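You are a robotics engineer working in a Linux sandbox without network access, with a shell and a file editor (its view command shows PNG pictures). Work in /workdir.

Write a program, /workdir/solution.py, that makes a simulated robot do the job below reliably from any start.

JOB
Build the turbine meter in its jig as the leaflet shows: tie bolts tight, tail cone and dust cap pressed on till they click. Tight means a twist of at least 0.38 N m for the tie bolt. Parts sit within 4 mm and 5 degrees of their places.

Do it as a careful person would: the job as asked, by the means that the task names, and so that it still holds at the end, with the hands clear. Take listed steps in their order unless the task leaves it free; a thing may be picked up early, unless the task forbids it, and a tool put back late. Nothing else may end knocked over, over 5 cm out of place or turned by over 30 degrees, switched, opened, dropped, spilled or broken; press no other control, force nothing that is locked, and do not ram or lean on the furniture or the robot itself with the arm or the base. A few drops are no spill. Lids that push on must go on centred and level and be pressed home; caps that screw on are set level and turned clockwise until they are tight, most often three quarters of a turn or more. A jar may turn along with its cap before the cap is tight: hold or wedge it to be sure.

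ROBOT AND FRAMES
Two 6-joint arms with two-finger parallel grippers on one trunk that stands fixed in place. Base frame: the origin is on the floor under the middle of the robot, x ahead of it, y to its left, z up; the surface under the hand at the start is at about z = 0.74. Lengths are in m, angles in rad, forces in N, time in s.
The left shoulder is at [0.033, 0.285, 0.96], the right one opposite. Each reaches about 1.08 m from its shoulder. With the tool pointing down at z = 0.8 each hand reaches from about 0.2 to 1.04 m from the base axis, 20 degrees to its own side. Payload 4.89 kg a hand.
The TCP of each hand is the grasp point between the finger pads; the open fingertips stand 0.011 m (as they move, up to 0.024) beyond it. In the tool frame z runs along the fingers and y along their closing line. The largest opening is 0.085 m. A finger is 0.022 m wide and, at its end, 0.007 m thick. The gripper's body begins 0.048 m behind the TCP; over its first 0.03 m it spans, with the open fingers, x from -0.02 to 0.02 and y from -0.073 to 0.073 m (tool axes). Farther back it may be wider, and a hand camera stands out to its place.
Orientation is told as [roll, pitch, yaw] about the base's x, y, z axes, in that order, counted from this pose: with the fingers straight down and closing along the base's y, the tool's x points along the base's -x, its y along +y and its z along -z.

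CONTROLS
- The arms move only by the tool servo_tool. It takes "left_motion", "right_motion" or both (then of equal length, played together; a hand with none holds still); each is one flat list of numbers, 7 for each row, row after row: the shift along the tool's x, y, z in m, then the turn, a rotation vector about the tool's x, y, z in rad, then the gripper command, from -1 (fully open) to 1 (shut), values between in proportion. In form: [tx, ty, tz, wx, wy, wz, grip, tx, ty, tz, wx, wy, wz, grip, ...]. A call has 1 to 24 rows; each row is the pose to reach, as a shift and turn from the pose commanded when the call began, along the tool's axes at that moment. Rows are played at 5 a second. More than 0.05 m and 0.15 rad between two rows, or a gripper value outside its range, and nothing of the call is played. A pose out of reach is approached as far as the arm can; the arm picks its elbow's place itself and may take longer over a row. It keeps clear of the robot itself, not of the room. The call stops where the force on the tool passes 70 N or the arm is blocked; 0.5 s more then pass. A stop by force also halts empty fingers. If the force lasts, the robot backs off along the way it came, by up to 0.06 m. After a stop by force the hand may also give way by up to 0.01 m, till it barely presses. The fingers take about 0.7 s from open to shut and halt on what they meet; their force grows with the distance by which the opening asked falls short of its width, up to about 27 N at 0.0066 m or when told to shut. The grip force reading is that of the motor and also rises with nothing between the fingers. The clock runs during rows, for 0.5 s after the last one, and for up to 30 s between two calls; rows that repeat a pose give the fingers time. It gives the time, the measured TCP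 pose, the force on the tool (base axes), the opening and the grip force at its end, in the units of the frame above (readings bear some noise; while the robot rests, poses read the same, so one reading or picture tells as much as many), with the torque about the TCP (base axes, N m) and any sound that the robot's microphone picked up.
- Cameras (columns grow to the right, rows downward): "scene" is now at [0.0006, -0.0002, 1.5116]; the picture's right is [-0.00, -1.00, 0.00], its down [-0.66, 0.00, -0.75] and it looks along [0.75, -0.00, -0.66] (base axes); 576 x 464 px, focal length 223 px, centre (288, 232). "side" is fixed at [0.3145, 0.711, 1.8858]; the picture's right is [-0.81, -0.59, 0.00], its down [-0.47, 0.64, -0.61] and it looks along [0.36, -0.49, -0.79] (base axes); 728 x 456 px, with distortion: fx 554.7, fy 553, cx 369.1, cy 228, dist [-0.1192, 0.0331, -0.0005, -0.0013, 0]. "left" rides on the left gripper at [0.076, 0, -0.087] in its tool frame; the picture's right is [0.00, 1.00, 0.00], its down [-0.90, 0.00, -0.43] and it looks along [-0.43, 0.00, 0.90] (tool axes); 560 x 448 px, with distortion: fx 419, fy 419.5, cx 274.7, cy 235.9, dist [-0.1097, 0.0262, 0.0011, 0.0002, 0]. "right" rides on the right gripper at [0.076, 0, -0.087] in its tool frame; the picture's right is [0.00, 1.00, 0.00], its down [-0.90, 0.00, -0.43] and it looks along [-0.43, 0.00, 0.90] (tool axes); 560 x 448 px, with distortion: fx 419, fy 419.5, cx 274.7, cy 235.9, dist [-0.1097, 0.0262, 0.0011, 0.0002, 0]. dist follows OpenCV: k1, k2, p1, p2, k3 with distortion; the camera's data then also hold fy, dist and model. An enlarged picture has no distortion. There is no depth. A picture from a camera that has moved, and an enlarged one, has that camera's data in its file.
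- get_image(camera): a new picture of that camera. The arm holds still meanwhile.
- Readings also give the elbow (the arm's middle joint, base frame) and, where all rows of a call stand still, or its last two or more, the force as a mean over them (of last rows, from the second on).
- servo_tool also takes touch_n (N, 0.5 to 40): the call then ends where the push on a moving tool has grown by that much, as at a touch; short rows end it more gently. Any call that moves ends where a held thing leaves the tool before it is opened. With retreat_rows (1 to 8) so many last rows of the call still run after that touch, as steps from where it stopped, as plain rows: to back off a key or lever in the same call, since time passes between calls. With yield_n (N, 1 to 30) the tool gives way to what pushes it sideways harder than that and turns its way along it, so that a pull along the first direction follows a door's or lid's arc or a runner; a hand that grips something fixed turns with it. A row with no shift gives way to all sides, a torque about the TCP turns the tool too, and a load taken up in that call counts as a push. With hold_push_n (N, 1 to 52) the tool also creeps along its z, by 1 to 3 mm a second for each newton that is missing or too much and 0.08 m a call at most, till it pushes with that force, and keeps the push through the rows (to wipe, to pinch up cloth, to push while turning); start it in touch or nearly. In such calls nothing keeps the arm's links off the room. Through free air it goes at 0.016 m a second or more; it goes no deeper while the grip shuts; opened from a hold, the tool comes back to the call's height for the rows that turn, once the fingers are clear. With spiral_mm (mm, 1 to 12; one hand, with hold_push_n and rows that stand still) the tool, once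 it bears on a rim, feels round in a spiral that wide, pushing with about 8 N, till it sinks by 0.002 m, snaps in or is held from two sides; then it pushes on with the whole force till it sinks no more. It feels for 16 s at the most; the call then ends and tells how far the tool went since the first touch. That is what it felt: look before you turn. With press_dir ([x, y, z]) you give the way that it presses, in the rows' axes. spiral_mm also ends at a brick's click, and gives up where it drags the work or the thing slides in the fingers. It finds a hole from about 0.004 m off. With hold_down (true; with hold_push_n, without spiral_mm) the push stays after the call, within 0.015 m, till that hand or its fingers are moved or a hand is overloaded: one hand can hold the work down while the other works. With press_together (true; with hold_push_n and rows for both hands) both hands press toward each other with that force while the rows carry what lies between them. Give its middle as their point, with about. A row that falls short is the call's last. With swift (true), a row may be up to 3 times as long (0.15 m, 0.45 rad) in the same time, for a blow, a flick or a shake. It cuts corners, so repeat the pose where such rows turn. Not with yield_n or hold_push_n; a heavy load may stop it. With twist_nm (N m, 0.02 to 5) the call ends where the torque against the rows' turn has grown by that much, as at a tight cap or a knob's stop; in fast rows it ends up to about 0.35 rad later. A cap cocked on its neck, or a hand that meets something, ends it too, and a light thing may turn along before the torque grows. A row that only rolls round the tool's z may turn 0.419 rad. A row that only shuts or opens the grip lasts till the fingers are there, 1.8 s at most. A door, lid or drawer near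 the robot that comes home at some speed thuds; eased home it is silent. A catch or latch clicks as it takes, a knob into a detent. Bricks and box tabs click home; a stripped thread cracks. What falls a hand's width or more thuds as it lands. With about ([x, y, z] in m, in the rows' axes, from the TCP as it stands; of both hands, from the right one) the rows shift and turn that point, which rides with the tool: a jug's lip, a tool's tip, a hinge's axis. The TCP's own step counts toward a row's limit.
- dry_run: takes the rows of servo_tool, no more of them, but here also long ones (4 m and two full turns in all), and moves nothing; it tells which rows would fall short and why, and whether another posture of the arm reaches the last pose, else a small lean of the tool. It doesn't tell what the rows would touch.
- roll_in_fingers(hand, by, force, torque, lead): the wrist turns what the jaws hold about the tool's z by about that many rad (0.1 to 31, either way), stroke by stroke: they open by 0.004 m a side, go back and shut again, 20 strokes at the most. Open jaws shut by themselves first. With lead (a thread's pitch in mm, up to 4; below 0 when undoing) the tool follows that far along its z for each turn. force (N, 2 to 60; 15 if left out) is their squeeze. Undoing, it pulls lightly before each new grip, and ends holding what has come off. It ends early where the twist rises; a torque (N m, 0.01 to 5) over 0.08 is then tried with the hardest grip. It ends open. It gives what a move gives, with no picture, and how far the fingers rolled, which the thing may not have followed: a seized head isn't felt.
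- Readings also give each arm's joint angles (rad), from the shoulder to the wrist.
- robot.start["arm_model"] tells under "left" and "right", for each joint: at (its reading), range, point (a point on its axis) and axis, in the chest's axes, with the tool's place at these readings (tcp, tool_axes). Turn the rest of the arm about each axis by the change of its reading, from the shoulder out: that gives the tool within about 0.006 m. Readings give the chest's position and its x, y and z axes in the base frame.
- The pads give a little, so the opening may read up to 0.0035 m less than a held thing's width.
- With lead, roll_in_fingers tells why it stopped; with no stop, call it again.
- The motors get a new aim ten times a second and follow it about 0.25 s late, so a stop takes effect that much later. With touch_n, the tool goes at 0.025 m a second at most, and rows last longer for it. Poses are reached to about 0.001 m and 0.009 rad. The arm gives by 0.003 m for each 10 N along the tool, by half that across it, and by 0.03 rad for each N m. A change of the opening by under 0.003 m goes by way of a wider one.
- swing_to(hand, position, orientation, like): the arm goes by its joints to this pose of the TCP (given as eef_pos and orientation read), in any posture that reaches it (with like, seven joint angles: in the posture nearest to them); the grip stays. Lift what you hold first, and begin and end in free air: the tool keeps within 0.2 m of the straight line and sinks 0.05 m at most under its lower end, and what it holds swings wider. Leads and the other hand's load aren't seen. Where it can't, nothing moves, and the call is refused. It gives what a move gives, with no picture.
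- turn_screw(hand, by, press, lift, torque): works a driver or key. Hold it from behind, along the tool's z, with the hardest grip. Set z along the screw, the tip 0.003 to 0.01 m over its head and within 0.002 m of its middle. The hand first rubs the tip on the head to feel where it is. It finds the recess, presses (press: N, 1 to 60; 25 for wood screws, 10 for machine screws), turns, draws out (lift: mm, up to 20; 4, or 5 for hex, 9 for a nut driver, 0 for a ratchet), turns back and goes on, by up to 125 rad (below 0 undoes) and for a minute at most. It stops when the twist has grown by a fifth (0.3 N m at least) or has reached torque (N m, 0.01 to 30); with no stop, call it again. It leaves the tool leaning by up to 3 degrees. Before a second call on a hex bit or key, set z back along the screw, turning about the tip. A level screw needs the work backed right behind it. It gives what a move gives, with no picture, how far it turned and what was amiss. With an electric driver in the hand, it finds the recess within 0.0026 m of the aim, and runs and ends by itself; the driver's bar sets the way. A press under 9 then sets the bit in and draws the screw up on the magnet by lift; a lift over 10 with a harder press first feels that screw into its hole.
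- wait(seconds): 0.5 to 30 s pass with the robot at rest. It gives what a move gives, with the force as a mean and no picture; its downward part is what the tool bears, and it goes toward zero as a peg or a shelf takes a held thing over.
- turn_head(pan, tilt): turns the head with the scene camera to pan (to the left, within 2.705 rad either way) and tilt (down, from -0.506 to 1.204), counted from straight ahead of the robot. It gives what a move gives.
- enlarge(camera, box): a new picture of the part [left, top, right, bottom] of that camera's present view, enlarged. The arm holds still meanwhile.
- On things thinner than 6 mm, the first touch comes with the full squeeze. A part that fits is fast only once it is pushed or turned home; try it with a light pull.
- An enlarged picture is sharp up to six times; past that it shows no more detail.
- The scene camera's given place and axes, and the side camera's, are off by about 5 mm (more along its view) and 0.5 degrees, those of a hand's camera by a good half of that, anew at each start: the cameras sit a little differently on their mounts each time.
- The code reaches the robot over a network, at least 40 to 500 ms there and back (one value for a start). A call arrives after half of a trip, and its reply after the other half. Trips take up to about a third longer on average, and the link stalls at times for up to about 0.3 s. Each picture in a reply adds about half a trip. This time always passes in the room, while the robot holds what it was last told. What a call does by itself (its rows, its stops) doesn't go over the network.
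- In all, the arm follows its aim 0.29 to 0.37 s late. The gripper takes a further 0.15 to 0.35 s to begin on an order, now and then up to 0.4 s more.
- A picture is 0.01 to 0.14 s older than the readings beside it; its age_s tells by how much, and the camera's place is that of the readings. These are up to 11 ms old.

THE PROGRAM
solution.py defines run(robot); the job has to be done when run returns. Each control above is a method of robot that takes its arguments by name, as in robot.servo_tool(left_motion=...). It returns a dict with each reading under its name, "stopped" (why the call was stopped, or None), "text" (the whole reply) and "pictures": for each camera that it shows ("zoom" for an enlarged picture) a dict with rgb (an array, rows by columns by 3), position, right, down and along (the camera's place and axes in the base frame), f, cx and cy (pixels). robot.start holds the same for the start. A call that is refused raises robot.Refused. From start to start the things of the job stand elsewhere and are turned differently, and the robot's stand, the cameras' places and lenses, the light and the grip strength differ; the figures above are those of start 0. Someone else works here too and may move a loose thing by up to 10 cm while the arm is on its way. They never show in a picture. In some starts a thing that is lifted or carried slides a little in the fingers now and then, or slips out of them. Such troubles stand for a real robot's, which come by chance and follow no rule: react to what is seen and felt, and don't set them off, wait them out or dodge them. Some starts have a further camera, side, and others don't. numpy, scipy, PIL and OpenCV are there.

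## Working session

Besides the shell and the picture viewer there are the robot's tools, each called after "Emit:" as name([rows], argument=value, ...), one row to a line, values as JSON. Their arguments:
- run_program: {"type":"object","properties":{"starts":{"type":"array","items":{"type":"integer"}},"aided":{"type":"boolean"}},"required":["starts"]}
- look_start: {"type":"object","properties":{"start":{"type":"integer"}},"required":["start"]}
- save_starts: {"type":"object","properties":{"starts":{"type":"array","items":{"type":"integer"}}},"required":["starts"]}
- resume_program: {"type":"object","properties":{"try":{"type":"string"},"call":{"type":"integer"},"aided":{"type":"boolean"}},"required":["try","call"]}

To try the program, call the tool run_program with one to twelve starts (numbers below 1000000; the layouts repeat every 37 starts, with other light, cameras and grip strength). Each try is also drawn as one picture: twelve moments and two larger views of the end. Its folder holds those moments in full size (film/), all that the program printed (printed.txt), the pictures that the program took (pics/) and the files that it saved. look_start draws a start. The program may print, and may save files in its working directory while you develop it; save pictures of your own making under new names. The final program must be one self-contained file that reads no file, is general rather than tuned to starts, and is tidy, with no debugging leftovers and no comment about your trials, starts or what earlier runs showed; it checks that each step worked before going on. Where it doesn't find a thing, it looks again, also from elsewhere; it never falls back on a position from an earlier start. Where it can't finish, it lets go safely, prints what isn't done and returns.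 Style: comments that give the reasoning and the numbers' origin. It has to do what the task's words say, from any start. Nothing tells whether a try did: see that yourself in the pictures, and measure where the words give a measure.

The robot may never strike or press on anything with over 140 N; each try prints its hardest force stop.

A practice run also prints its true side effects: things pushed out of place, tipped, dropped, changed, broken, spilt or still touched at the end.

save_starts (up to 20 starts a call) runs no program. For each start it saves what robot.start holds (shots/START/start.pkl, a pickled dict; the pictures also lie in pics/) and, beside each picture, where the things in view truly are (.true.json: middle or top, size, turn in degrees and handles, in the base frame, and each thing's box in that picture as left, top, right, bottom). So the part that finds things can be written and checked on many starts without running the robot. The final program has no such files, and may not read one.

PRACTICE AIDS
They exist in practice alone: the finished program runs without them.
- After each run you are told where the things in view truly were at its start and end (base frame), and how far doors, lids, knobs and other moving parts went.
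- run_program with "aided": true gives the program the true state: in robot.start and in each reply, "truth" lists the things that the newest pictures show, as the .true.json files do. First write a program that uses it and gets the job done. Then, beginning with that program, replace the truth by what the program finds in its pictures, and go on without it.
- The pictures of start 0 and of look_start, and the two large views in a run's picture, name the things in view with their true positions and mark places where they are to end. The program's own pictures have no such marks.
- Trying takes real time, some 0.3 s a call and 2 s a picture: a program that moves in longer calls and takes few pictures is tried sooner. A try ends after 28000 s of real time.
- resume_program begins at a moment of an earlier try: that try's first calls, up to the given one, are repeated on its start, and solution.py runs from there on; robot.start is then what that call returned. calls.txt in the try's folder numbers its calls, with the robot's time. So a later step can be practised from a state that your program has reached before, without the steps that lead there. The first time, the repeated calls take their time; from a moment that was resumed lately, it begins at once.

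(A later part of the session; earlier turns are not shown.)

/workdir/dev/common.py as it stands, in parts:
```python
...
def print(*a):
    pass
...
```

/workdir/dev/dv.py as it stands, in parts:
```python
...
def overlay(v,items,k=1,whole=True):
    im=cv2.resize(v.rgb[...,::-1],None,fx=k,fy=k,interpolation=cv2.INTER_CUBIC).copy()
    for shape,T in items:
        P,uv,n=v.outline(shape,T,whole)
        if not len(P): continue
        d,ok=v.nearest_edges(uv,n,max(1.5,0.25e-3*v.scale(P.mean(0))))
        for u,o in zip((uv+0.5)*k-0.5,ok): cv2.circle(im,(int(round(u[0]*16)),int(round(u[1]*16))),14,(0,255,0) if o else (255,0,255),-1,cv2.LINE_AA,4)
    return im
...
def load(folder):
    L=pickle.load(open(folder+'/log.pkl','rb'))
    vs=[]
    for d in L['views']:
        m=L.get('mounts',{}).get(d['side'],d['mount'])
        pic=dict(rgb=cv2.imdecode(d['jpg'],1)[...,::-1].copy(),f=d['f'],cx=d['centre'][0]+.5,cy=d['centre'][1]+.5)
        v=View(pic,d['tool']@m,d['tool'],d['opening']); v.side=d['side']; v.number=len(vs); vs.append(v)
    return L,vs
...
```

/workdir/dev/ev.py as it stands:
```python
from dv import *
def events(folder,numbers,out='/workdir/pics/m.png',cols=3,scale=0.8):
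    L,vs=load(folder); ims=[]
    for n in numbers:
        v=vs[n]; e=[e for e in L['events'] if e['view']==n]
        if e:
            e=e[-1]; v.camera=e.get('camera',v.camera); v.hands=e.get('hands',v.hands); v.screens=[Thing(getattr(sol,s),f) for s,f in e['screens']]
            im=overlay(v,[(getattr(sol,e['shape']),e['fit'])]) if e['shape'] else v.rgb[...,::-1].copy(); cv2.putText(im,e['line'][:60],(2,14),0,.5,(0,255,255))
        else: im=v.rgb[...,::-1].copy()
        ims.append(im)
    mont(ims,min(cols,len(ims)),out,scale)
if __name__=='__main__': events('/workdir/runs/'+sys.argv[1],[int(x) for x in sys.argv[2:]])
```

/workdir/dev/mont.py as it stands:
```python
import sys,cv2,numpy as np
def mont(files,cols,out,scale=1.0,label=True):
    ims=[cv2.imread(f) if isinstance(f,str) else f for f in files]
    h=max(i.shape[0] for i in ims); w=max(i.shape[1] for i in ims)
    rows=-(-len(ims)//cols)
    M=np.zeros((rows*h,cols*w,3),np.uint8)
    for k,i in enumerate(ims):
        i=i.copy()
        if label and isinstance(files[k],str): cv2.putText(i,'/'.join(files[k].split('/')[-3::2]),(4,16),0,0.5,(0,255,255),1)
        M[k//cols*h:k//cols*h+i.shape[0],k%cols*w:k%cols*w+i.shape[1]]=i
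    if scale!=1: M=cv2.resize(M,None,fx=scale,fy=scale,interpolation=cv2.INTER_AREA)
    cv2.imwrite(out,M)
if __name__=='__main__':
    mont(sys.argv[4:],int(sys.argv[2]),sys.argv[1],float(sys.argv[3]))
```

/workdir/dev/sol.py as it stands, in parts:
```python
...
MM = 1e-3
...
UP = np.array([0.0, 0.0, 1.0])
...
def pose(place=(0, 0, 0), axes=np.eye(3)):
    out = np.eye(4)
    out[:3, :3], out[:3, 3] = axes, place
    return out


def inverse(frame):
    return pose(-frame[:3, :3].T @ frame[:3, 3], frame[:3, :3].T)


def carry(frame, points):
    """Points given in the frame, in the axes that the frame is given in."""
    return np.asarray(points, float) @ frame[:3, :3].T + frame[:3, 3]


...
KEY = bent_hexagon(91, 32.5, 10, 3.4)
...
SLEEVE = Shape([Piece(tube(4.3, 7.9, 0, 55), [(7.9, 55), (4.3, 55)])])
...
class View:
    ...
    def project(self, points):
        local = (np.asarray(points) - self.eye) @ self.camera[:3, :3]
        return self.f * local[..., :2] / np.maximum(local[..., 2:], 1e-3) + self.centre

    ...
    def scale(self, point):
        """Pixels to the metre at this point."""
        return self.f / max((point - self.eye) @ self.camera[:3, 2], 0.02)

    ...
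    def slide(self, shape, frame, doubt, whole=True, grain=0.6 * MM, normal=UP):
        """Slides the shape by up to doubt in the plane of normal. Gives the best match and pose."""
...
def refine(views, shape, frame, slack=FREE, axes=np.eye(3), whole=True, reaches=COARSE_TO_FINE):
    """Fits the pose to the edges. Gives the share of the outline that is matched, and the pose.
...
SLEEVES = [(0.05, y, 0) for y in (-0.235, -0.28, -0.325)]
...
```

```bash
cd /workdir; for s in 10 0 4; do echo == $s; grep -v "survey\|hold2\|head2\|side mark\|finger " runs/016_start$s/notes.txt | cut -c1-130 | tail -n +9; done
```

```text
== 10
  131 push 6 [-0.56 1.10 2.24] [-1.40 0.10 1.10] stopped in row 6 (right hand): the force on the tool changed by as much as was as
  131 sunk True
  172 check tie bolt 0.90 [-0.19 2.03 0.28] 0.42 0.00 #20
  172 plan hex key right 20.80 [0.08 -1.21] (893.8 -428.1 779.8 l30.0 y-90) (816.4 -330.1 825.8 l60.0 y-0)
  178 locate hex key 0.94 (893.3 -351.4 761.6 l89.7 y180) 0.00 #21
  184 down [-0.66 0.13 -0.30] None
  186 grip 7.60 [-0.30 -0.40 1.10] 25.80
  195 hold hex key 0.83 [-0.19 -0.14 0.62] [-0.25 -0.50 0.14] #22
  202 aim [-0.31 -0.34 0.46]
  212 push 6 [-0.37 0.10 4.22] [-0.10 -1.10 -0.70] stopped in row 17 (right hand): the force on the tool changed by as much as was
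  216 check hex key 0.95 [0.11 -0.29 0.55] 1.89 0.12 #24
  216 plan hex key right 20.80 [0.12 -1.66] (834.4 -322.5 837.4 l30.0 y-88) (834.9 -322.3 836.8 l30.0 y-90)
  222 locate hex key 0.81 (834.8 -329.7 749.0 l0.1 y91) 0.00 #25
  230 down [-0.15 0.26 0.27] None
  232 grip 6.00 [1.00 -0.60 -0.40] 24.80
  234 stroke right -62.00 186.00
  246 hold hex key 0.80 [-1.31 0.11 -1.92] [0.05 -0.52 0.57] #26
  254 head bolt 0.93 [0.61 -1.48 -0.52] (-21.2 38.1 141.7 l0.0 y0) #29
  264 tip key 1.00 5.90 [-1.00 0.06 -5.90] #29
  269 set [-0.11 -0.19 0.94]
  276 run out 185.97 [-0.65 0.44 0.23] [0.50 -0.10 4.00] 0.00
  291 set [1.45 -1.36 -5.15]
  298 run IN 186.03 [-0.11 -0.14 -5.58] [-0.10 -0.20 3.70] 0.00
  312 set [-0.14 0.82 -4.36]
  319 run IN 185.86 [-0.29 0.17 -4.70] [0.30 -0.40 4.20] 0.00
  332 set [-0.55 -0.72 -4.55]
  340 run IN 186.03 [-0.25 -0.67 -4.70] [0.60 -0.30 4.90] 0.00
  354 set [-0.44 -0.25 -4.90]
  361 run IN 186.06 [0.03 -0.12 -4.94] [-0.50 0.30 4.90] 0.00
  375 set [0.86 0.77 -4.48]
  382 run IN 186.03 [1.18 1.09 -4.88] [-0.30 0.30 5.40] 0.00
  394 set [0.12 -0.53 -4.54]
  401 run IN 185.74 [0.46 -1.03 -5.00] [-0.50 -0.10 3.10] 0.00
  413 set [0.87 -1.15 -4.59]
  420 run IN 186.14 [0.56 -0.88 -9.50] [-2.60 0.60 2.70] 0.00
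  434 set [-0.47 0.96 -5.18]
  441 run IN 185.89 [0.12 -1.01 -8.98] [0.70 -1.50 2.90] 0.00
  455 set [1.56 0.00 -2.48]
  462 run IN 186.11 [0.86 -1.13 -7.61] [-0.50 -1.90 2.60] 0.00
  475 set [1.33 0.35 -1.52]
  482 run IN 185.69 [0.85 -0.94 -6.46] [-0.50 -2.50 4.10] 0.00
  496 set [-0.29 -0.20 -0.52]
  503 run out 186.14 [-0.76 -0.31 -0.65] [0.50 -0.70 2.80] 0.00
  516 set [-0.32 0.25 0.28]
  523 run out 185.89 [-0.28 1.11 -0.30] [-1.20 -0.40 4.60] 0.00
  535 set [-0.27 -0.20 0.22]
  542 run out 185.83 [-0.75 0.20 0.21] [0.30 0.80 2.60] 0.00
  553 hold hex key 0.80 [1.78 -0.01 -4.19] [0.11 0.63 0.29] #30
  562 head bolt 0.99 [-0.11 0.07 1.52] (-21.3 38.1 135.9 l0.0 y0) #33
  571 tip key 0.98 1.22 [-0.91 0.06 -1.22] #33
  577 set [-0.68 -0.40 -0.11]
  584 run out 186.16 [-0.68 -0.38 -0.38] [0.30 0.10 5.50] 0.00
  597 set [-0.71 -0.51 0.40]
  604 run out 185.96 [-1.17 -1.56 0.18] [-1.00 -0.20 5.40] 0.00
  617 set [-0.32 0.29 0.12]
  624 pull -213.55 0.22 6.00 [1.30 -1.70 2.20] [0.33 0.01 -3.57]
  625 pull -216.55 0.26 6.50 [0.40 -0.40 0.40] [0.34 0.03 -3.60]
  627 pull -219.55 0.28 6.50 [2.00 -2.50 2.90] [0.31 0.35 -3.60]
  628 pull -222.55 0.42 6.50 [0.70 -0.50 2.40] [0.52 0.20 -3.60]
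  629 pull -225.55 0.50 7.00 [1.80 -1.30 2.20] [0.55 0.30 -3.60]
  630 ease -221.55 0.08 5.80
  630 run IN 159.55 [-0.40 -0.40 -3.68] [1.70 -0.10 3.00] 0.50
  636 hold hex key 0.71 [-0.10 -0.03 -0.77] [-0.22 0.04 -0.62] #34
  641 END olution.py", line 1656, in aim |     arm.steer(spot @ hold, foot, step=0.004) |     ~~~~~~~~~^^^^^^^^^^^^^^^^^^^^^^^^^^^
== 0
  130 push 6 [-0.07 -0.06 1.25] [-0.90 -0.40 4.30] 
  131 push 3 [0.28 -0.13 1.27] [0.00 -0.20 1.00] stopped in row 3 (right hand): the force on the tool changed by as much as was as
  131 sunk True
  175 check tie bolt 0.95 [0.87 0.80 0.05] 0.07 0.00 #20
  175 plan hex key right 20.80 [0.08 -1.28] (893.1 -378.2 779.6 l30.0 y-90) (815.9 -280.0 825.6 l60.0 y-0)
  181 locate hex key 0.92 (893.7 -301.2 761.4 l89.6 y180) 0.00 #21
  187 down [0.11 -0.03 -0.07] None
  188 grip 7.80 [-0.70 0.50 -0.10] 26.70
  199 hold hex key 0.47 [-0.78 0.56 1.47] [1.50 -3.10 1.20] #22
  203 hold hex key 0.61 [-0.10 0.03 -0.79] [1.89 1.31 1.36] #24
  211 aim [0.19 -0.23 -0.81]
  212 push 6 [-0.29 0.26 54.78] [0.60 0.40 0.50] stopped in row 6 (right hand): the force on the tool changed by as much as was as
  216 hold hex key 0.62 [-0.12 0.17 -0.53] [1.88 0.27 1.34] #26
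  222 aim [0.27 0.15 -0.44]
  224 push 6 [-0.50 0.34 55.22] [-1.00 0.30 -0.70] stopped in row 5 (right hand): the force on the tool changed by as much as was 
  227 hold hex key 0.72 [-0.24 -0.03 0.73] [2.90 -0.42 1.88] #28
  233 hold hex key 0.76 [0.44 -0.12 0.02] [1.21 0.06 0.69] #30
  239 aim [-0.19 0.04 0.34]
  241 push 6 [0.11 0.14 55.02] [0.10 1.30 0.60] stopped in row 7 (right hand): the force on the tool changed by as much as was ask
  244 hold hex key 0.76 [0.28 0.09 -0.26] [1.25 0.00 0.91] #32
  252 aim [-0.30 -0.16 0.14]
  254 push 6 [-0.55 0.01 53.90] [-0.10 0.70 -0.90] stopped in row 7 (right hand): the force on the tool changed by as much as was 
  256 TROUBLE the hex key doesn't go home
  285 examine hex key 0.57 (995.6 29.2 745.3 l82.0 y74) (900.1 24.0 748.2 l0.0 y0) #34
  285 examine2 hex key #35
  285 TROUBLE no grasp suits the hex key
  285 plan hex key left 20.80 [0.07 0.00] (919.9 48.4 776.2 l22.0 y-15) (829.3 -261.0 829.8 l60.0 y105)
  310 locate hex key 0.52 (998.7 29.0 745.2 l82.0 y74) 0.00 #36
  310 plan hex key left 20.80 [0.06 0.00] (923.1 48.2 776.1 l22.0 y-15) (829.3 -261.1 829.8 l60.0 y105)
  312 locate hex key 0.52 (999.2 28.4 745.2 l81.9 y75) 0.00 #37
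  319 down [0.29 -0.73 -0.15] None
  320 grip 6.80 [-0.20 -1.10 1.50] 26.40
  322 TROUBLE the hex key slipped out of the fingers
  340 examine hex key 0.91 (918.5 51.5 757.0 l81.3 y75) (999.2 28.4 745.2 l81.9 y75) #38
  340 examine2 hex key #39
  340 TROUBLE no grasp suits the hex key
  340 END Traceback (most recent call last): |   File "solution.py", line 2164, in guarded |     action() |     ~~~~~~^^ |   File 
== 4
  128 push 6 [-0.60 -0.89 1.40] [-0.10 0.30 0.00] stopped in row 6 (right hand): the force on the tool changed by as much as was a
  128 sunk True
  169 check tie bolt 0.96 [-0.98 1.04 0.12] 0.16 -0.00 #20
  169 plan hex key right 20.80 [0.04 -1.36] (943.5 -328.0 779.3 l30.0 y-90) (866.2 -230.0 825.3 l60.0 y-0)
  174 locate hex key 0.95 (943.6 -250.9 761.0 l89.8 y180) 0.00 #21
  180 down [0.51 1.04 -0.10] None
  181 grip 7.60 [1.20 0.00 0.10] 42.90
  190 hold hex key 0.81 [0.22 -0.01 -0.19] [0.21 -0.35 0.44] #22
  200 aim [-0.25 -0.83 0.29]
  210 push 6 [0.12 -0.54 0.50] [-0.50 3.10 2.90] 
  214 check hex key 0.96 [0.26 -0.15 1.05] 0.47 -1.32 #24
  214 plan hex key right 20.80 [0.02 -1.86] (885.6 -222.5 837.5 l30.0 y-92) (884.7 -222.2 836.3 l30.0 y-90)
  220 locate hex key 0.86 (883.3 -229.8 749.0 l1.1 y89) 0.00 #25
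  226 down [0.18 -0.29 -0.16] None
  227 grip 6.00 [1.60 -1.10 0.70] 42.20
  230 stroke right -422.00 186.00
  242 hold hex key 0.74 [0.18 0.36 0.96] [-0.18 0.31 0.14] #26
  248 head bolt 0.92 [0.35 -1.68 -1.62] (-22.1 -37.9 142.1 l0.0 y0) #29
  259 tip key 0.98 0.23 [0.18 0.02 -0.23] #29
  264 set [0.05 0.27 -0.72]
  272 run IN 185.98 [0.22 0.02 -5.45] [-0.40 -1.60 5.70] 0.00
  284 set [-0.33 0.59 -0.30]
  292 run IN 185.78 [0.46 -0.33 -5.07] [0.00 0.00 4.60] 0.00
  304 set [-0.14 0.53 -0.63]
  312 run IN 186.23 [0.51 -0.83 -5.11] [-0.50 -1.40 3.40] 0.00
  325 set [-0.18 0.00 0.28]
  332 run out 185.90 [-0.09 0.29 -0.19] [1.00 -0.20 5.00] 0.00
  344 set [0.06 0.03 0.36]
  352 run out 186.10 [0.15 -0.04 0.24] [-0.40 0.90 2.50] 0.00
  364 set [0.43 -0.24 -0.08]
  371 run out 186.30 [0.12 0.11 -0.26] [0.30 1.10 4.70] 0.00
  382 hold hex key 0.75 [2.36 0.02 -0.01] [-0.24 1.00 -0.24] #30
  391 head bolt 0.95 [-0.21 -0.00 -0.83] (-22.3 -37.9 139.5 l0.0 y0) #33
  399 tip key 0.96 0.03 [0.51 0.04 -0.03] #33
  404 set [0.20 0.13 -0.52]
  411 run IN 185.68 [0.32 0.05 -5.34] [-0.80 -0.30 4.00] 0.00
  426 set [0.02 0.40 -4.73]
  433 run IN 185.70 [0.26 -0.20 -5.26] [1.40 -1.10 3.30] 0.00
  445 set [0.41 -0.46 0.44]
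  452 run IN 186.02 [0.27 -0.71 -4.81] [-0.20 -1.30 2.60] 0.00
  465 set [-0.09 -0.32 0.34]
  472 run IN 185.85 [0.64 -0.70 -4.88] [0.50 -1.20 3.00] 0.00
  485 set [0.52 0.49 0.32]
  492 run IN 186.02 [0.51 -1.00 -4.87] [0.20 -2.40 4.00] 0.00
  504 set [-0.57 -0.35 0.26]
  512 run out 186.22 [-0.22 0.15 0.06] [0.10 -0.10 5.10] 0.00
  525 set [-0.24 0.32 0.11]
  532 run out 185.82 [-0.54 -0.51 -0.09] [-1.10 -0.40 3.50] 0.00
  544 set [0.20 0.28 0.19]
  551 run out 186.31 [0.01 0.20 0.29] [-2.10 0.00 4.00] 0.00
  562 hold hex key 0.72 [1.23 0.08 -2.59] [0.25 0.83 0.47] #34
  568 head bolt 0.95 [-0.13 0.21 -1.72] (-22.5 -37.7 136.4 l0.0 y0) #37
  578 tip key 1.00 3.25 [0.73 0.10 -3.25] #37
  583 set [0.28 -0.01 -0.19]
  586 pull -455.82 0.03 6.00 [0.80 0.00 1.10] [0.07 -0.12 -4.08]
  588 pull -458.82 0.30 6.00 [1.70 0.10 0.50] [-0.17 0.08 -4.09]
  589 pull -461.82 0.45 6.30 [0.70 -0.30 0.70] [-0.76 0.14 -3.90]
  590 pull -464.82 0.44 6.30 [0.80 -0.40 -0.40] [-0.89 0.34 -3.89]
  592 pull -467.82 0.58 6.30 [-1.90 -0.60 0.30] [-0.77 0.34 -3.90]
  593 ease -463.82 0.02 6.00
  593 run IN 41.82 [-0.10 0.58 -3.98] [0.10 -0.80 -0.20] 0.58
  602 hold hex key 0.82 [-1.13 -0.01 0.15] [-0.28 -0.23 -0.56] #38
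  610 aim [-0.17 0.04 0.25]
  612 push 6 [0.23 -0.94 54.97] [-0.20 -1.80 -1.20] stopped in row 6 (right hand): the force on the tool changed by as much as was
  615 hold hex key 0.76 [0.96 0.15 0.63] [0.13 0.57 0.44] #40
  625 aim [0.38 -0.38 -0.19]
  635 push 6 [0.46 -0.84 -0.25] [1.10 -3.50 4.20] 
  639 check hex key 0.86 [0.85 -0.42 -0.02] 0.39 -0.09 #42
  639 plan hex key right 20.80 [0.09 -0.05] (866.9 -230.8 829.3 l60.0 y-0) (943.5 -332.0 779.3 l30.0 y-90)
  646 END ", line 1581, in pick |     grasp = self.approach(part, goal, stances) |   File "solution.py", line 1571, in approach | 
```

```bash
cd /workdir/dev; export OMP_NUM_THREADS=1 OPENBLAS_NUM_THREADS=1; python3 ev.py 016_start1 25 26 27 28 30 31 32 34
```

```text
(no output)
```

View /workdir/pics/m.png

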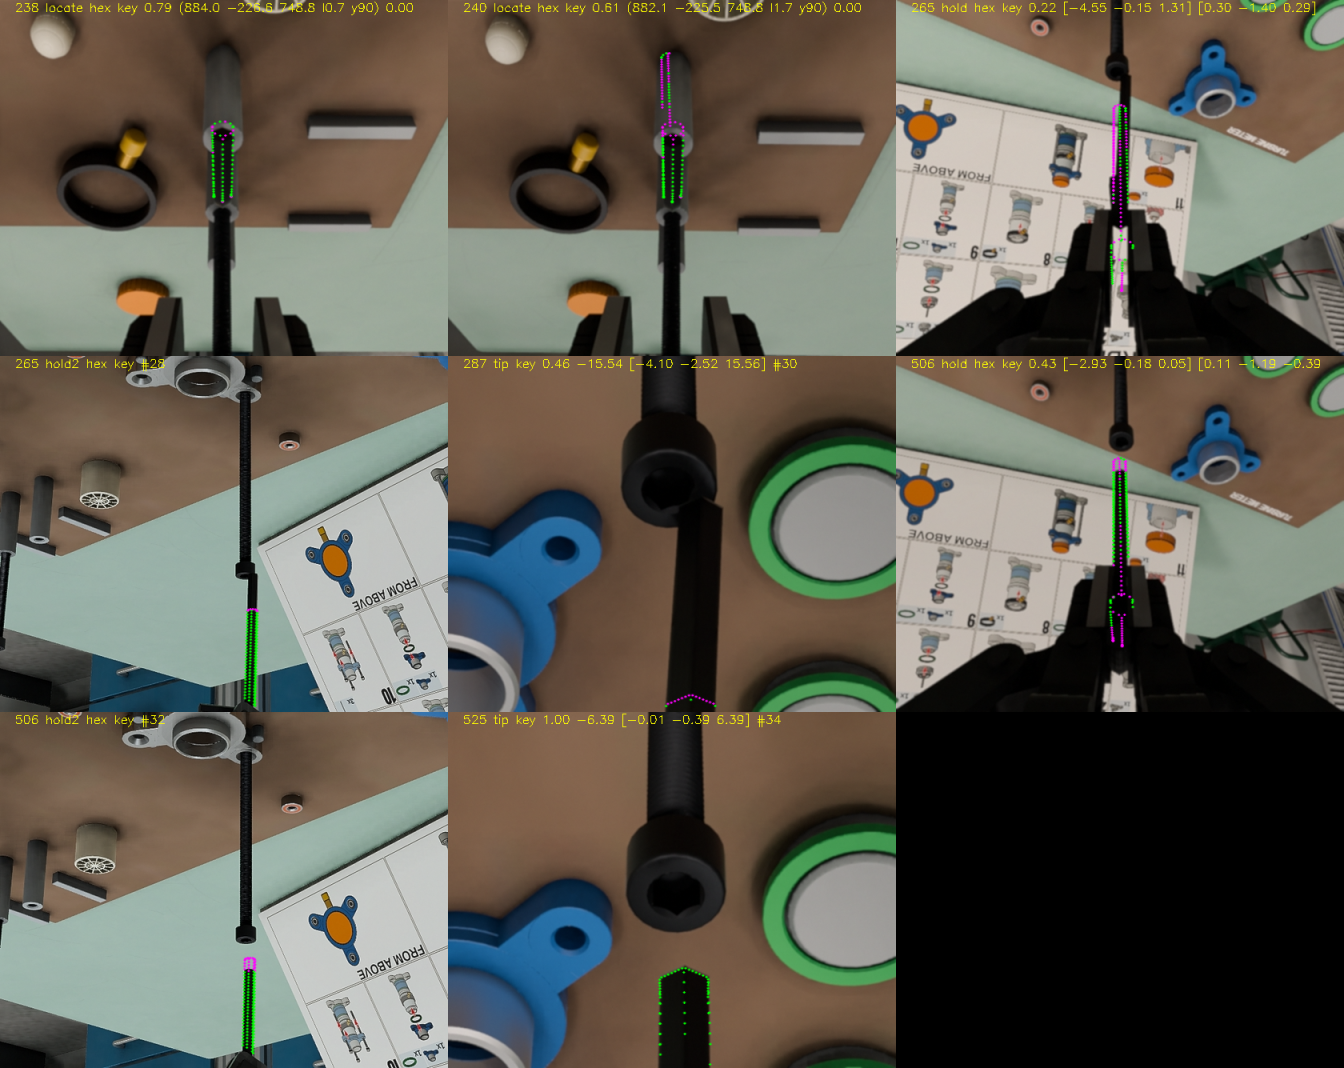

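```bash
cd /workdir; for s in 2 5 9; do echo == $s; grep -v "survey\|hold2\|head2\|side mark\|examine2\| down \| aim " runs/016_start$s/notes.txt | cut -c1-125 | tail -n +3 | head -42; done
```

```text
== 2
   66 plan outlet flange left 54.00 [0.08 0.03] (928.1 291.8 783.2 l10.2 y3) (834.3 -95.0 802.1 l8.0 y0)
  101 locate outlet flange 0.70 (927.8 286.8 745.8 l6.7 y3) 0.00 #17
  112 grip 40.00 [-0.60 1.50 -0.40] 36.80
  119 hold outlet flange 0.66 [-0.14 0.03 -0.27] [-0.05 -0.10 0.06] #18
  138 push 6 [0.32 0.08 3.26] [0.80 0.60 0.50] stopped in row 11 (left hand): the force on the tool changed by as much as was
  142 hold outlet flange 0.65 [0.00 0.00 0.00] [-0.02 0.06 0.02] #19
  160 push 6 [0.32 0.48 3.26] [0.50 0.30 0.30] stopped in row 11 (left hand): the force on the tool changed by as much as was
  169 spiral 3.06 [-1.10 0.90 0.90] the left tool went since the first touch: [0.001, -0.0011, -0.0002] | stopped in row 2 (l
  173 hold outlet flange 0.65 [0.19 0.01 -0.34] [-0.05 0.16 -0.03] #20
  194 push 6 [0.16 0.45 3.16] [0.50 -1.10 0.50] stopped in row 12 (left hand): the force on the tool changed by as much as wa
  211 spiral 2.76 [-7.60 9.60 7.40] the left tool went since the first touch: [0.0, -0.0012, -0.0004]
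  214 hold outlet flange 0.67 [0.06 0.15 -0.46] [-0.48 0.13 -0.29] #21
  231 push 6 [0.75 -0.12 3.31] [-0.60 0.10 0.70] stopped in row 10 (left hand): the force on the tool changed by as much as w
  237 spiral 3.31 [1.10 0.10 0.30] the left tool went since the first touch: [-0.0021, 0.0004, 0.0001] | stopped in row 2 (le
  239 TROUBLE the outlet flange doesn't go home
  267 examine outlet flange 0.51 (870.2 204.5 748.2 l0.1 y119) (870.0 205.0 748.3 l0.0 y0) #22
  337 examine outlet flange 0.51 (870.4 204.6 748.3 l0.1 y-1) (870.2 204.5 748.3 l0.0 y0) #32
  381 examine outlet flange -0.68 (834.6 -95.5 743.4 l2.6 y-0) (835.9 -94.8 745.3 l0.0 y0) #34
  422 examine outlet flange -0.42 (730.6 -293.4 748.5 l21.4 y72) (721.4 -299.4 745.3 l0.0 y0) #36
  464 examine outlet flange -0.49 (785.8 -506.9 757.7 l50.4 y-10) (786.8 -464.9 745.3 l0.0 y0) #38
  533 examine outlet flange -0.49 (783.3 -510.9 725.9 l27.5 y-61) (776.2 -509.3 745.3 l0.0 y0) #48
  574 examine outlet flange -0.49 (769.5 -508.3 757.7 l59.0 y-48) (788.4 -464.5 745.3 l0.0 y0) #50
  614 examine outlet flange -0.78 (832.3 -86.8 731.7 l17.5 y0) (865.8 -73.8 745.3 l0.0 y0) #52
  650 END aw * DEG, 0, 0.33)] |        ~~~~~~~~~~^^^^^^^^^^^^^^^^^^^^^^^^^^^^^^^^^^^^^^^^^^^^^^^^^^^^^ |   File "solution.py"
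== 5
   70 plan gasket right 64.00 [0.04 0.02] (754.5 122.7 777.3 l0.0 y30) (834.9 5.0 782.0 l0.0 y15)
  110 locate gasket 0.98 (754.9 122.7 757.2 l0.2 y0) 0.00 #17
  118 grip 50.10 [0.00 1.00 -0.20] 23.30
  125 FORCED DROP gasket
  129 TROUBLE the gasket slipped out of the fingers
  147 examine gasket -0.28 (834.7 4.6 762.3 l2.7 y-15) (834.9 5.0 761.9 l0.0 y-15) #18
  164 examine gasket 0.40 (752.8 128.6 742.9 l18.4 y1) (754.9 122.7 757.2 l0.2 y0) #20
  210 examine gasket -0.43 (840.0 7.5 762.0 l3.0 y-0) (835.8 4.9 760.9 l0.0 y0) #30
  230 examine gasket -0.32 (830.0 -160.4 696.1 l39.8 y-169) (826.0 -160.9 760.9 l0.0 y0) #32
  245 examine gasket -0.61 (815.1 -142.6 748.3 l16.4 y-0) (804.8 -129.4 760.9 l0.0 y0) #34
  263 examine gasket 0.40 (752.3 127.1 745.3 l11.1 y0) (748.6 147.5 760.9 l0.0 y0) #36
  301 examine gasket -0.50 (737.8 349.8 693.0 l65.2 y-0) (716.4 346.4 760.9 l0.0 y0) #46
  317 examine gasket -0.07 (839.0 7.9 766.7 l13.1 y120) (863.9 28.0 760.9 l0.0 y0) #48
  335 examine gasket -0.03 (717.5 304.2 722.0 l15.3 y-61) (712.6 305.9 760.9 l0.0 y0) #50
  351 examine gasket 0.33 (753.1 128.0 758.7 l26.6 y-151) (764.5 150.4 760.9 l0.0 y0) #52
  394 examine gasket 0.04 (719.0 305.7 721.0 l26.9 y-60) (712.8 309.7 760.9 l0.0 y0) #62
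  410 examine gasket -0.12 (714.0 349.6 756.9 l2.3 y-0) (713.5 350.9 760.9 l0.0 y0) #64
  426 examine gasket 0.27 (701.7 -322.7 743.2 l80.4 y94) (715.1 -343.8 760.9 l0.0 y0) #66
  442 examine gasket 0.14 (817.7 -365.2 741.2 l86.4 y-174) (835.7 -363.4 760.9 l0.0 y0) #68
  442 END Traceback (most recent call last): |   File "solution.py", line 2164, in guarded |     action() |     ~~~~~~^^ |   
== 9
   69 plan tie bolt right 27.00 [0.05 -0.07] (885.1 -229.9 903.8 l0.0 y0) (885.1 -229.9 903.8 l0.0 y0)
  109 locate tie bolt 0.89 (885.4 -230.1 748.5 l0.0 y0) 0.00 #17
  117 grip 11.10 [-0.90 -0.60 1.50] 45.00
  124 FORCED DROP tie bolt
  142 examine tie bolt -0.09 (862.6 -327.6 828.1 l63.0 y-3) (885.4 -230.1 748.5 l0.0 y0) #18
  190 examine tie bolt 0.64 (794.9 -167.9 727.6 l0.6 y0) (801.7 -173.0 686.0 l0.0 y0) #28
  190 plan tie bolt right 27.00 [0.13 0.11] (795.5 -169.4 882.9 l0.6 y15) (885.1 -229.9 903.8 l0.0 y0)
  203 locate tie bolt 0.55 (799.3 -168.3 727.6 l0.6 y-3) 0.01 #30
  203 plan tie bolt right 27.00 [0.12 0.11] (799.8 -169.9 882.9 l0.6 y15) (885.1 -229.9 903.8 l0.0 y0)
  205 locate tie bolt 0.54 (798.8 -168.0 727.7 l0.6 y-0) 0.02 #31
  213 grip 12.00 [0.70 -1.00 0.00] 44.70
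  223 hold tie bolt 0.68 [3.79 -0.02 1.52] [-0.15 0.17 0.00] #32
  240 push 6 [0.35 0.43 -1.47] [-0.50 -0.20 -0.70] 
  244 check tie bolt 0.94 [0.15 -0.57 0.09] 0.21 0.00 #34
  244 plan outlet flange left 54.00 [0.03 -0.02] (975.9 306.3 788.2 l8.0 y0) (834.6 5.6 802.2 l8.0 y-60)
  256 locate outlet flange 0.82 (975.9 306.2 748.5 l0.0 y-61) 0.00 #35
  268 grip 39.40 [-1.10 -0.50 0.30] 44.00
  275 hold outlet flange 0.79 [0.19 0.09 -0.61] [0.02 -0.28 -0.01] #36
  291 push 6 [0.29 -0.32 3.47] [-0.30 0.70 0.20] stopped in row 10 (left hand): the force on the tool changed by as much as w
  294 hold outlet flange 0.79 [0.02 0.01 -0.03] [0.00 -0.01 0.07] #37
  312 push 6 [-0.17 0.13 3.30] [0.10 -0.50 0.60] stopped in row 11 (left hand): the force on the tool changed by as much as w
  319 spiral 3.51 [1.80 -0.10 0.50] the left tool went since the first touch: [-0.0014, 0.0, 0.0001] | stopped in row 2 (left
  323 hold outlet flange 0.80 [-0.12 -0.00 -0.14] [0.05 -0.29 0.43] #38
  338 push 6 [-0.69 0.15 3.36] [-0.20 0.80 0.70] stopped in row 11 (left hand): the force on the tool changed by as much as w
  344 spiral 3.36 [0.80 -0.60 -0.20] the left tool went since the first touch: [-0.001, 0.0003, 0.0002] | stopped in row 2 (l
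  348 hold outlet flange 0.81 [-0.13 0.00 -0.09] [0.05 -0.49 0.29] #39
  358 push 6 [-0.11 0.29 3.46] [-0.40 0.80 0.90] stopped in row 11 (left hand): the force on the tool changed by as much as w
  365 spiral 3.47 [-1.50 -1.30 1.00] the left tool went since the first touch: [0.0017, 0.0007, 0.0001] | stopped in row 2 (l
  367 TROUBLE the outlet flange doesn't go home
  395 examine outlet flange 0.74 (951.1 258.1 748.4 l0.0 y-1) (949.8 259.0 748.5 l0.0 y0) #40
  395 plan outlet flange left 54.00 [0.05 0.01] (950.4 258.1 788.1 l8.0 y-1) (834.3 5.0 802.2 l8.0 y0)
  430 locate outlet flange 0.78 (951.1 258.1 748.6 l0.0 y-1) 0.00 #42
  441 grip 0.00 [0.70 1.00 0.80] 32.60
  445 TROUBLE the fingers didn't get the outlet flange
  455 examine outlet flange -0.28 (903.1 229.1 754.0 l60.2 y-20) (951.1 258.1 748.6 l0.0 y-1) #43
  528 examine outlet flange 0.79 (907.5 217.5 748.4 l0.0 y113) (908.2 217.1 748.5 l0.0 y-6) #53
  528 plan outlet flange left 54.00 [0.05 -0.04] (907.5 217.5 788.0 l0.0 y-7) (835.0 5.0 802.1 l0.0 y0)
  563 locate outlet flange 0.79 (907.3 217.7 748.4 l0.0 y113) 0.00 #55
  573 grip 39.70 [-0.80 1.00 0.00] 44.60
  579 hold outlet flange 0.74 [-0.10 0.16 -0.64] [-0.12 0.09 -0.07] #56
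  596 push 6 [-0.48 0.14 3.23] [-0.10 0.40 0.10] stopped in row 12 (left hand): the force on the tool changed by as much as w
  600 hold outlet flange 0.75 [-0.02 0.00 -0.02] [0.01 -0.09 0.00] #57
```

```bash
cd /workdir/dev; export OMP_NUM_THREADS=1 OPENBLAS_NUM_THREADS=1; python3 ev.py 016_start0 22 23 32 33 34 36 38 39
```

```text
(no output)
```

View /workdir/pics/m.png

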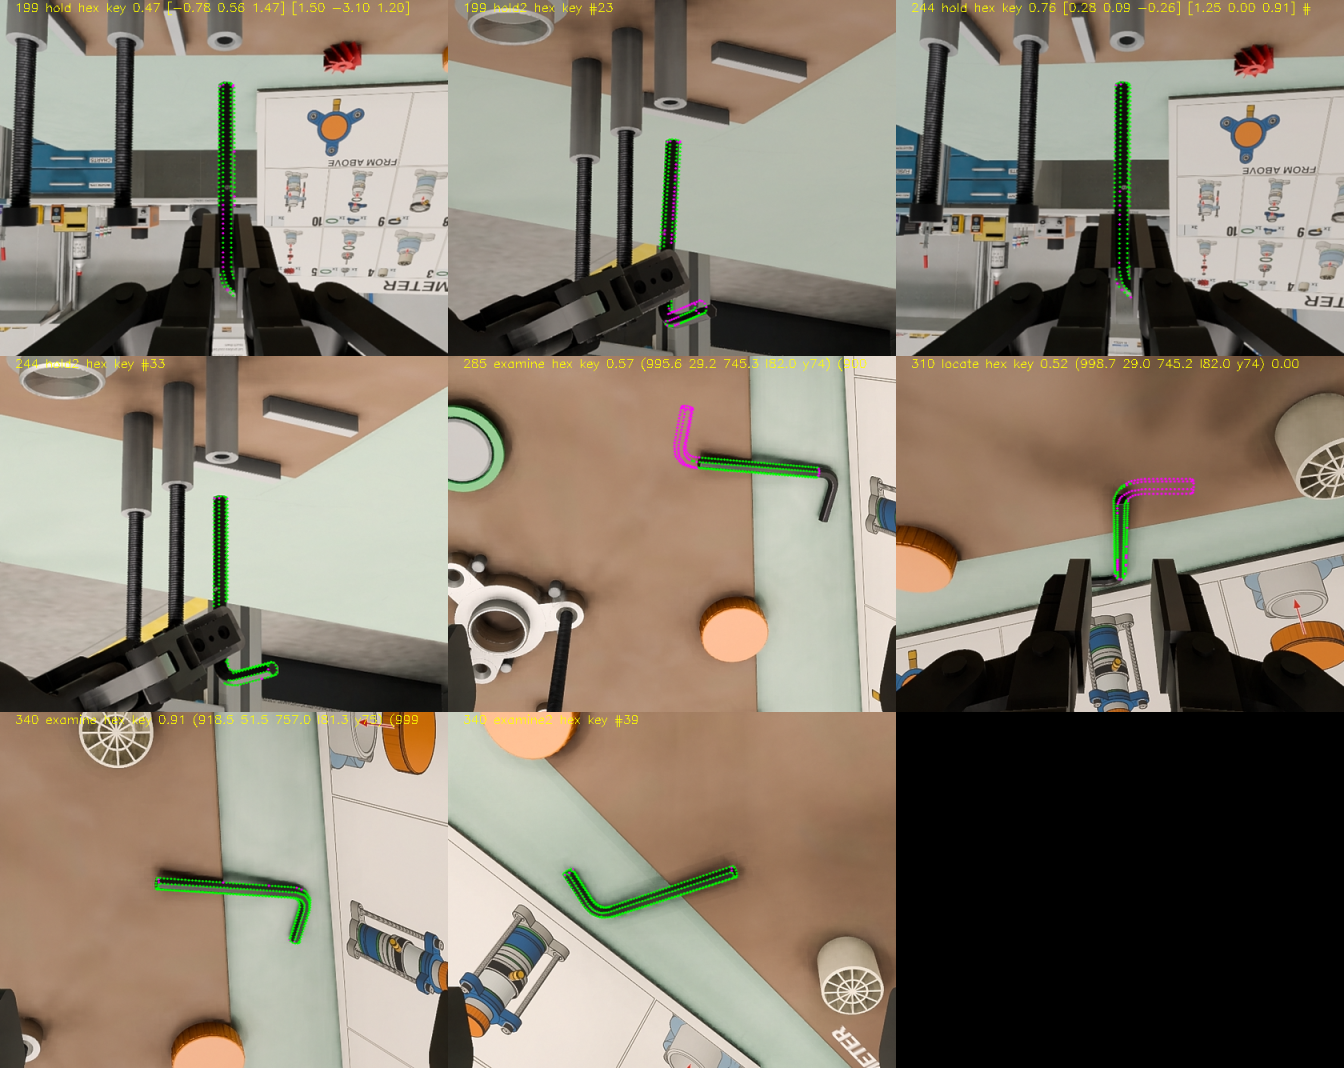

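```bash
cd /workdir/dev; export OMP_NUM_THREADS=1 OPENBLAS_NUM_THREADS=1; for s in 0 1 3 4 10; do grep "side mark" ../runs/016_start$s/notes.txt | cut -c1-60 | tr '\n' ';'; echo; done; cat > u9.py <<'E'
from dv import *
ims=[]
for s,own in ((0,22),(0,32),(3,18),(4,38),(4,22),(10,22)):
    L,vs=load('/workdir/runs/016_start%d'%s); B=L['board']
    S=B@pose(SLEEVES[0])
    for n in (own,own+1):
        v=vs[n]; e=[e for e in L['events'] if e['view']==n][-1]; v.camera=e['camera']; v.hands=e['hands']
        ax=v.camera[:3,:3]
        f=v.slide(SLEEVE,S,0.005,normal=ax[:,2])[1]; m,f=refine([v],SLEEVE,f,[5*MM]*2+[1e-5]*4,ax)
        print(s,n,'%.2f'%m,ax.T@(f-S)[:3,3]/MM,'scale %.1f'%(v.scale(S[:3,3])/1000),'right',ax[:,0],'tip',carry(inverse(S),e['fit'][:3,3])/MM)
        k=4; im=overlay(v,[(SLEEVE,S),(KEY,e['fit'])],k); c=(v.project(carry(S,UP*0.065))*k).astype(int)
        im=cv2.copyMakeBorder(im,300,300,300,300,0)
        ims.append(im[c[1]+100:c[1]+500,c[0]+180:c[0]+420])
mont(ims,6,'/workdir/pics/m.png',1.0)
E
python3 u9.py
```

```text
  122 side mark 0.73 [-0.62 -0.26 0.00] #19;  199 side mark 0.94 [-0.79 0.04 -0.00] #23;  203 side mark 0.96 [-0.87 0.01 -0.00] #25;  216 side mark 0.94 [-0.87 -0.01 -0.00] #27;  227 side mark 0.95 [-0.88 0.06 -0.00] #29;  233 side mark 0.92 [-0.86 0.02 -0.00] #31;  244 side mark 0.95 [-0.87 0.02 -0.00] #33;
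  128 side mark 0.73 [-0.38 0.44 0.00] #19;  207 side mark 0.97 [0.15 0.94 -0.00] #23;  265 side mark 0.72 [-0.12 0.30 0.00] #28;  506 side mark 0.75 [-0.38 0.35 0.00] #32;
  103 side mark 0.65 [1.31 2.63 0.00] #15;  190 side mark 0.69 [2.77 2.86 0.00] #19;  204 side mark 0.70 [2.69 2.93 0.00] #21;  264 side mark 0.70 [0.71 2.72 0.00] #25;  502 side mark 0.68 [0.60 2.69 0.00] #29;  591 side mark 0.68 [0.91 2.76 0.00] #33;
  120 side mark 0.62 [-1.03 0.09 -0.00] #19;  190 side mark 0.93 [-1.29 0.20 0.00] #23;  242 side mark 0.56 [-1.60 0.42 0.00] #27;  382 side mark 0.57 [-1.69 0.36 -0.00] #31;  562 side mark 0.56 [-1.67 0.24 -0.00] #35;  602 side mark 0.89 [-1.33 0.24 -0.00] #39;  615 side mark 0.87 [-1.37 0.27 0.00] #41;
  123 side mark 0.64 [0.20 -0.05 0.00] #19;  195 side mark 0.93 [0.16 0.21 -0.00] #23;  246 side mark 0.60 [0.62 -0.09 -0.00] #27;  553 side mark 0.59 [0.55 -0.20 -0.00] #31;  636 side mark 0.84 [0.16 0.26 -0.00] #35;
0 22 0.84 [ 0.41  0.04 -0.  ] scale 2.7 right [0.01 1.   0.  ] tip [ 1.2   1.07 74.8 ]
0 23 0.94 [ 0. -0. -0.] scale 2.5 right [ 0.87  0.49 -0.  ] tip [ 1.2   1.07 74.8 ]
0 32 0.89 [ 0.55  0.15 -0.  ] scale 2.6 right [ 0.07  1.   -0.01] tip [ 0.09 -1.27 75.64]
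0 33 0.95 [-0. -0. -0.] scale 2.5 right [ 0.87  0.49 -0.  ] tip [ 0.09 -1.27 75.64]
3 18 0.89 [ 0.44  0.48 -0.  ] scale 2.7 right [ 0.87  0.5  -0.01] tip [-3.02 -0.87 72.65]
3 19 0.69 [-0.    0.01  0.  ] scale 1.9 right [0.99 0.11 0.  ] tip [-3.02 -0.87 72.65]
4 38 0.90 [ 0.48 -0.29 -0.  ] scale 2.0 right [1. 0. 0.] tip [ 1.7  -0.43 75.56]
4 39 0.89 [-0. -0. -0.] scale 2.5 right [0.77 0.64 0.01] tip [ 1.7  -0.43 75.56]
4 22 0.86 [-0.06  0.13 -0.  ] scale 2.7 right [ 0.  1. -0.] tip [-0.05  0.1  76.06]
4 23 0.93 [ 0. -0.  0.] scale 2.5 right [0.77 0.64 0.01] tip [-0.05  0.1  76.06]
10 22 0.92 [-0.18 -0.61 -0.  ] scale 2.7 right [-0.    1.   -0.01] tip [ 0.47  0.76 75.33]
10 23 0.94 [-0. -0. -0.] scale 2.4 right [ 0.83  0.56 -0.  ] tip [ 0.47  0.76 75.33]
```

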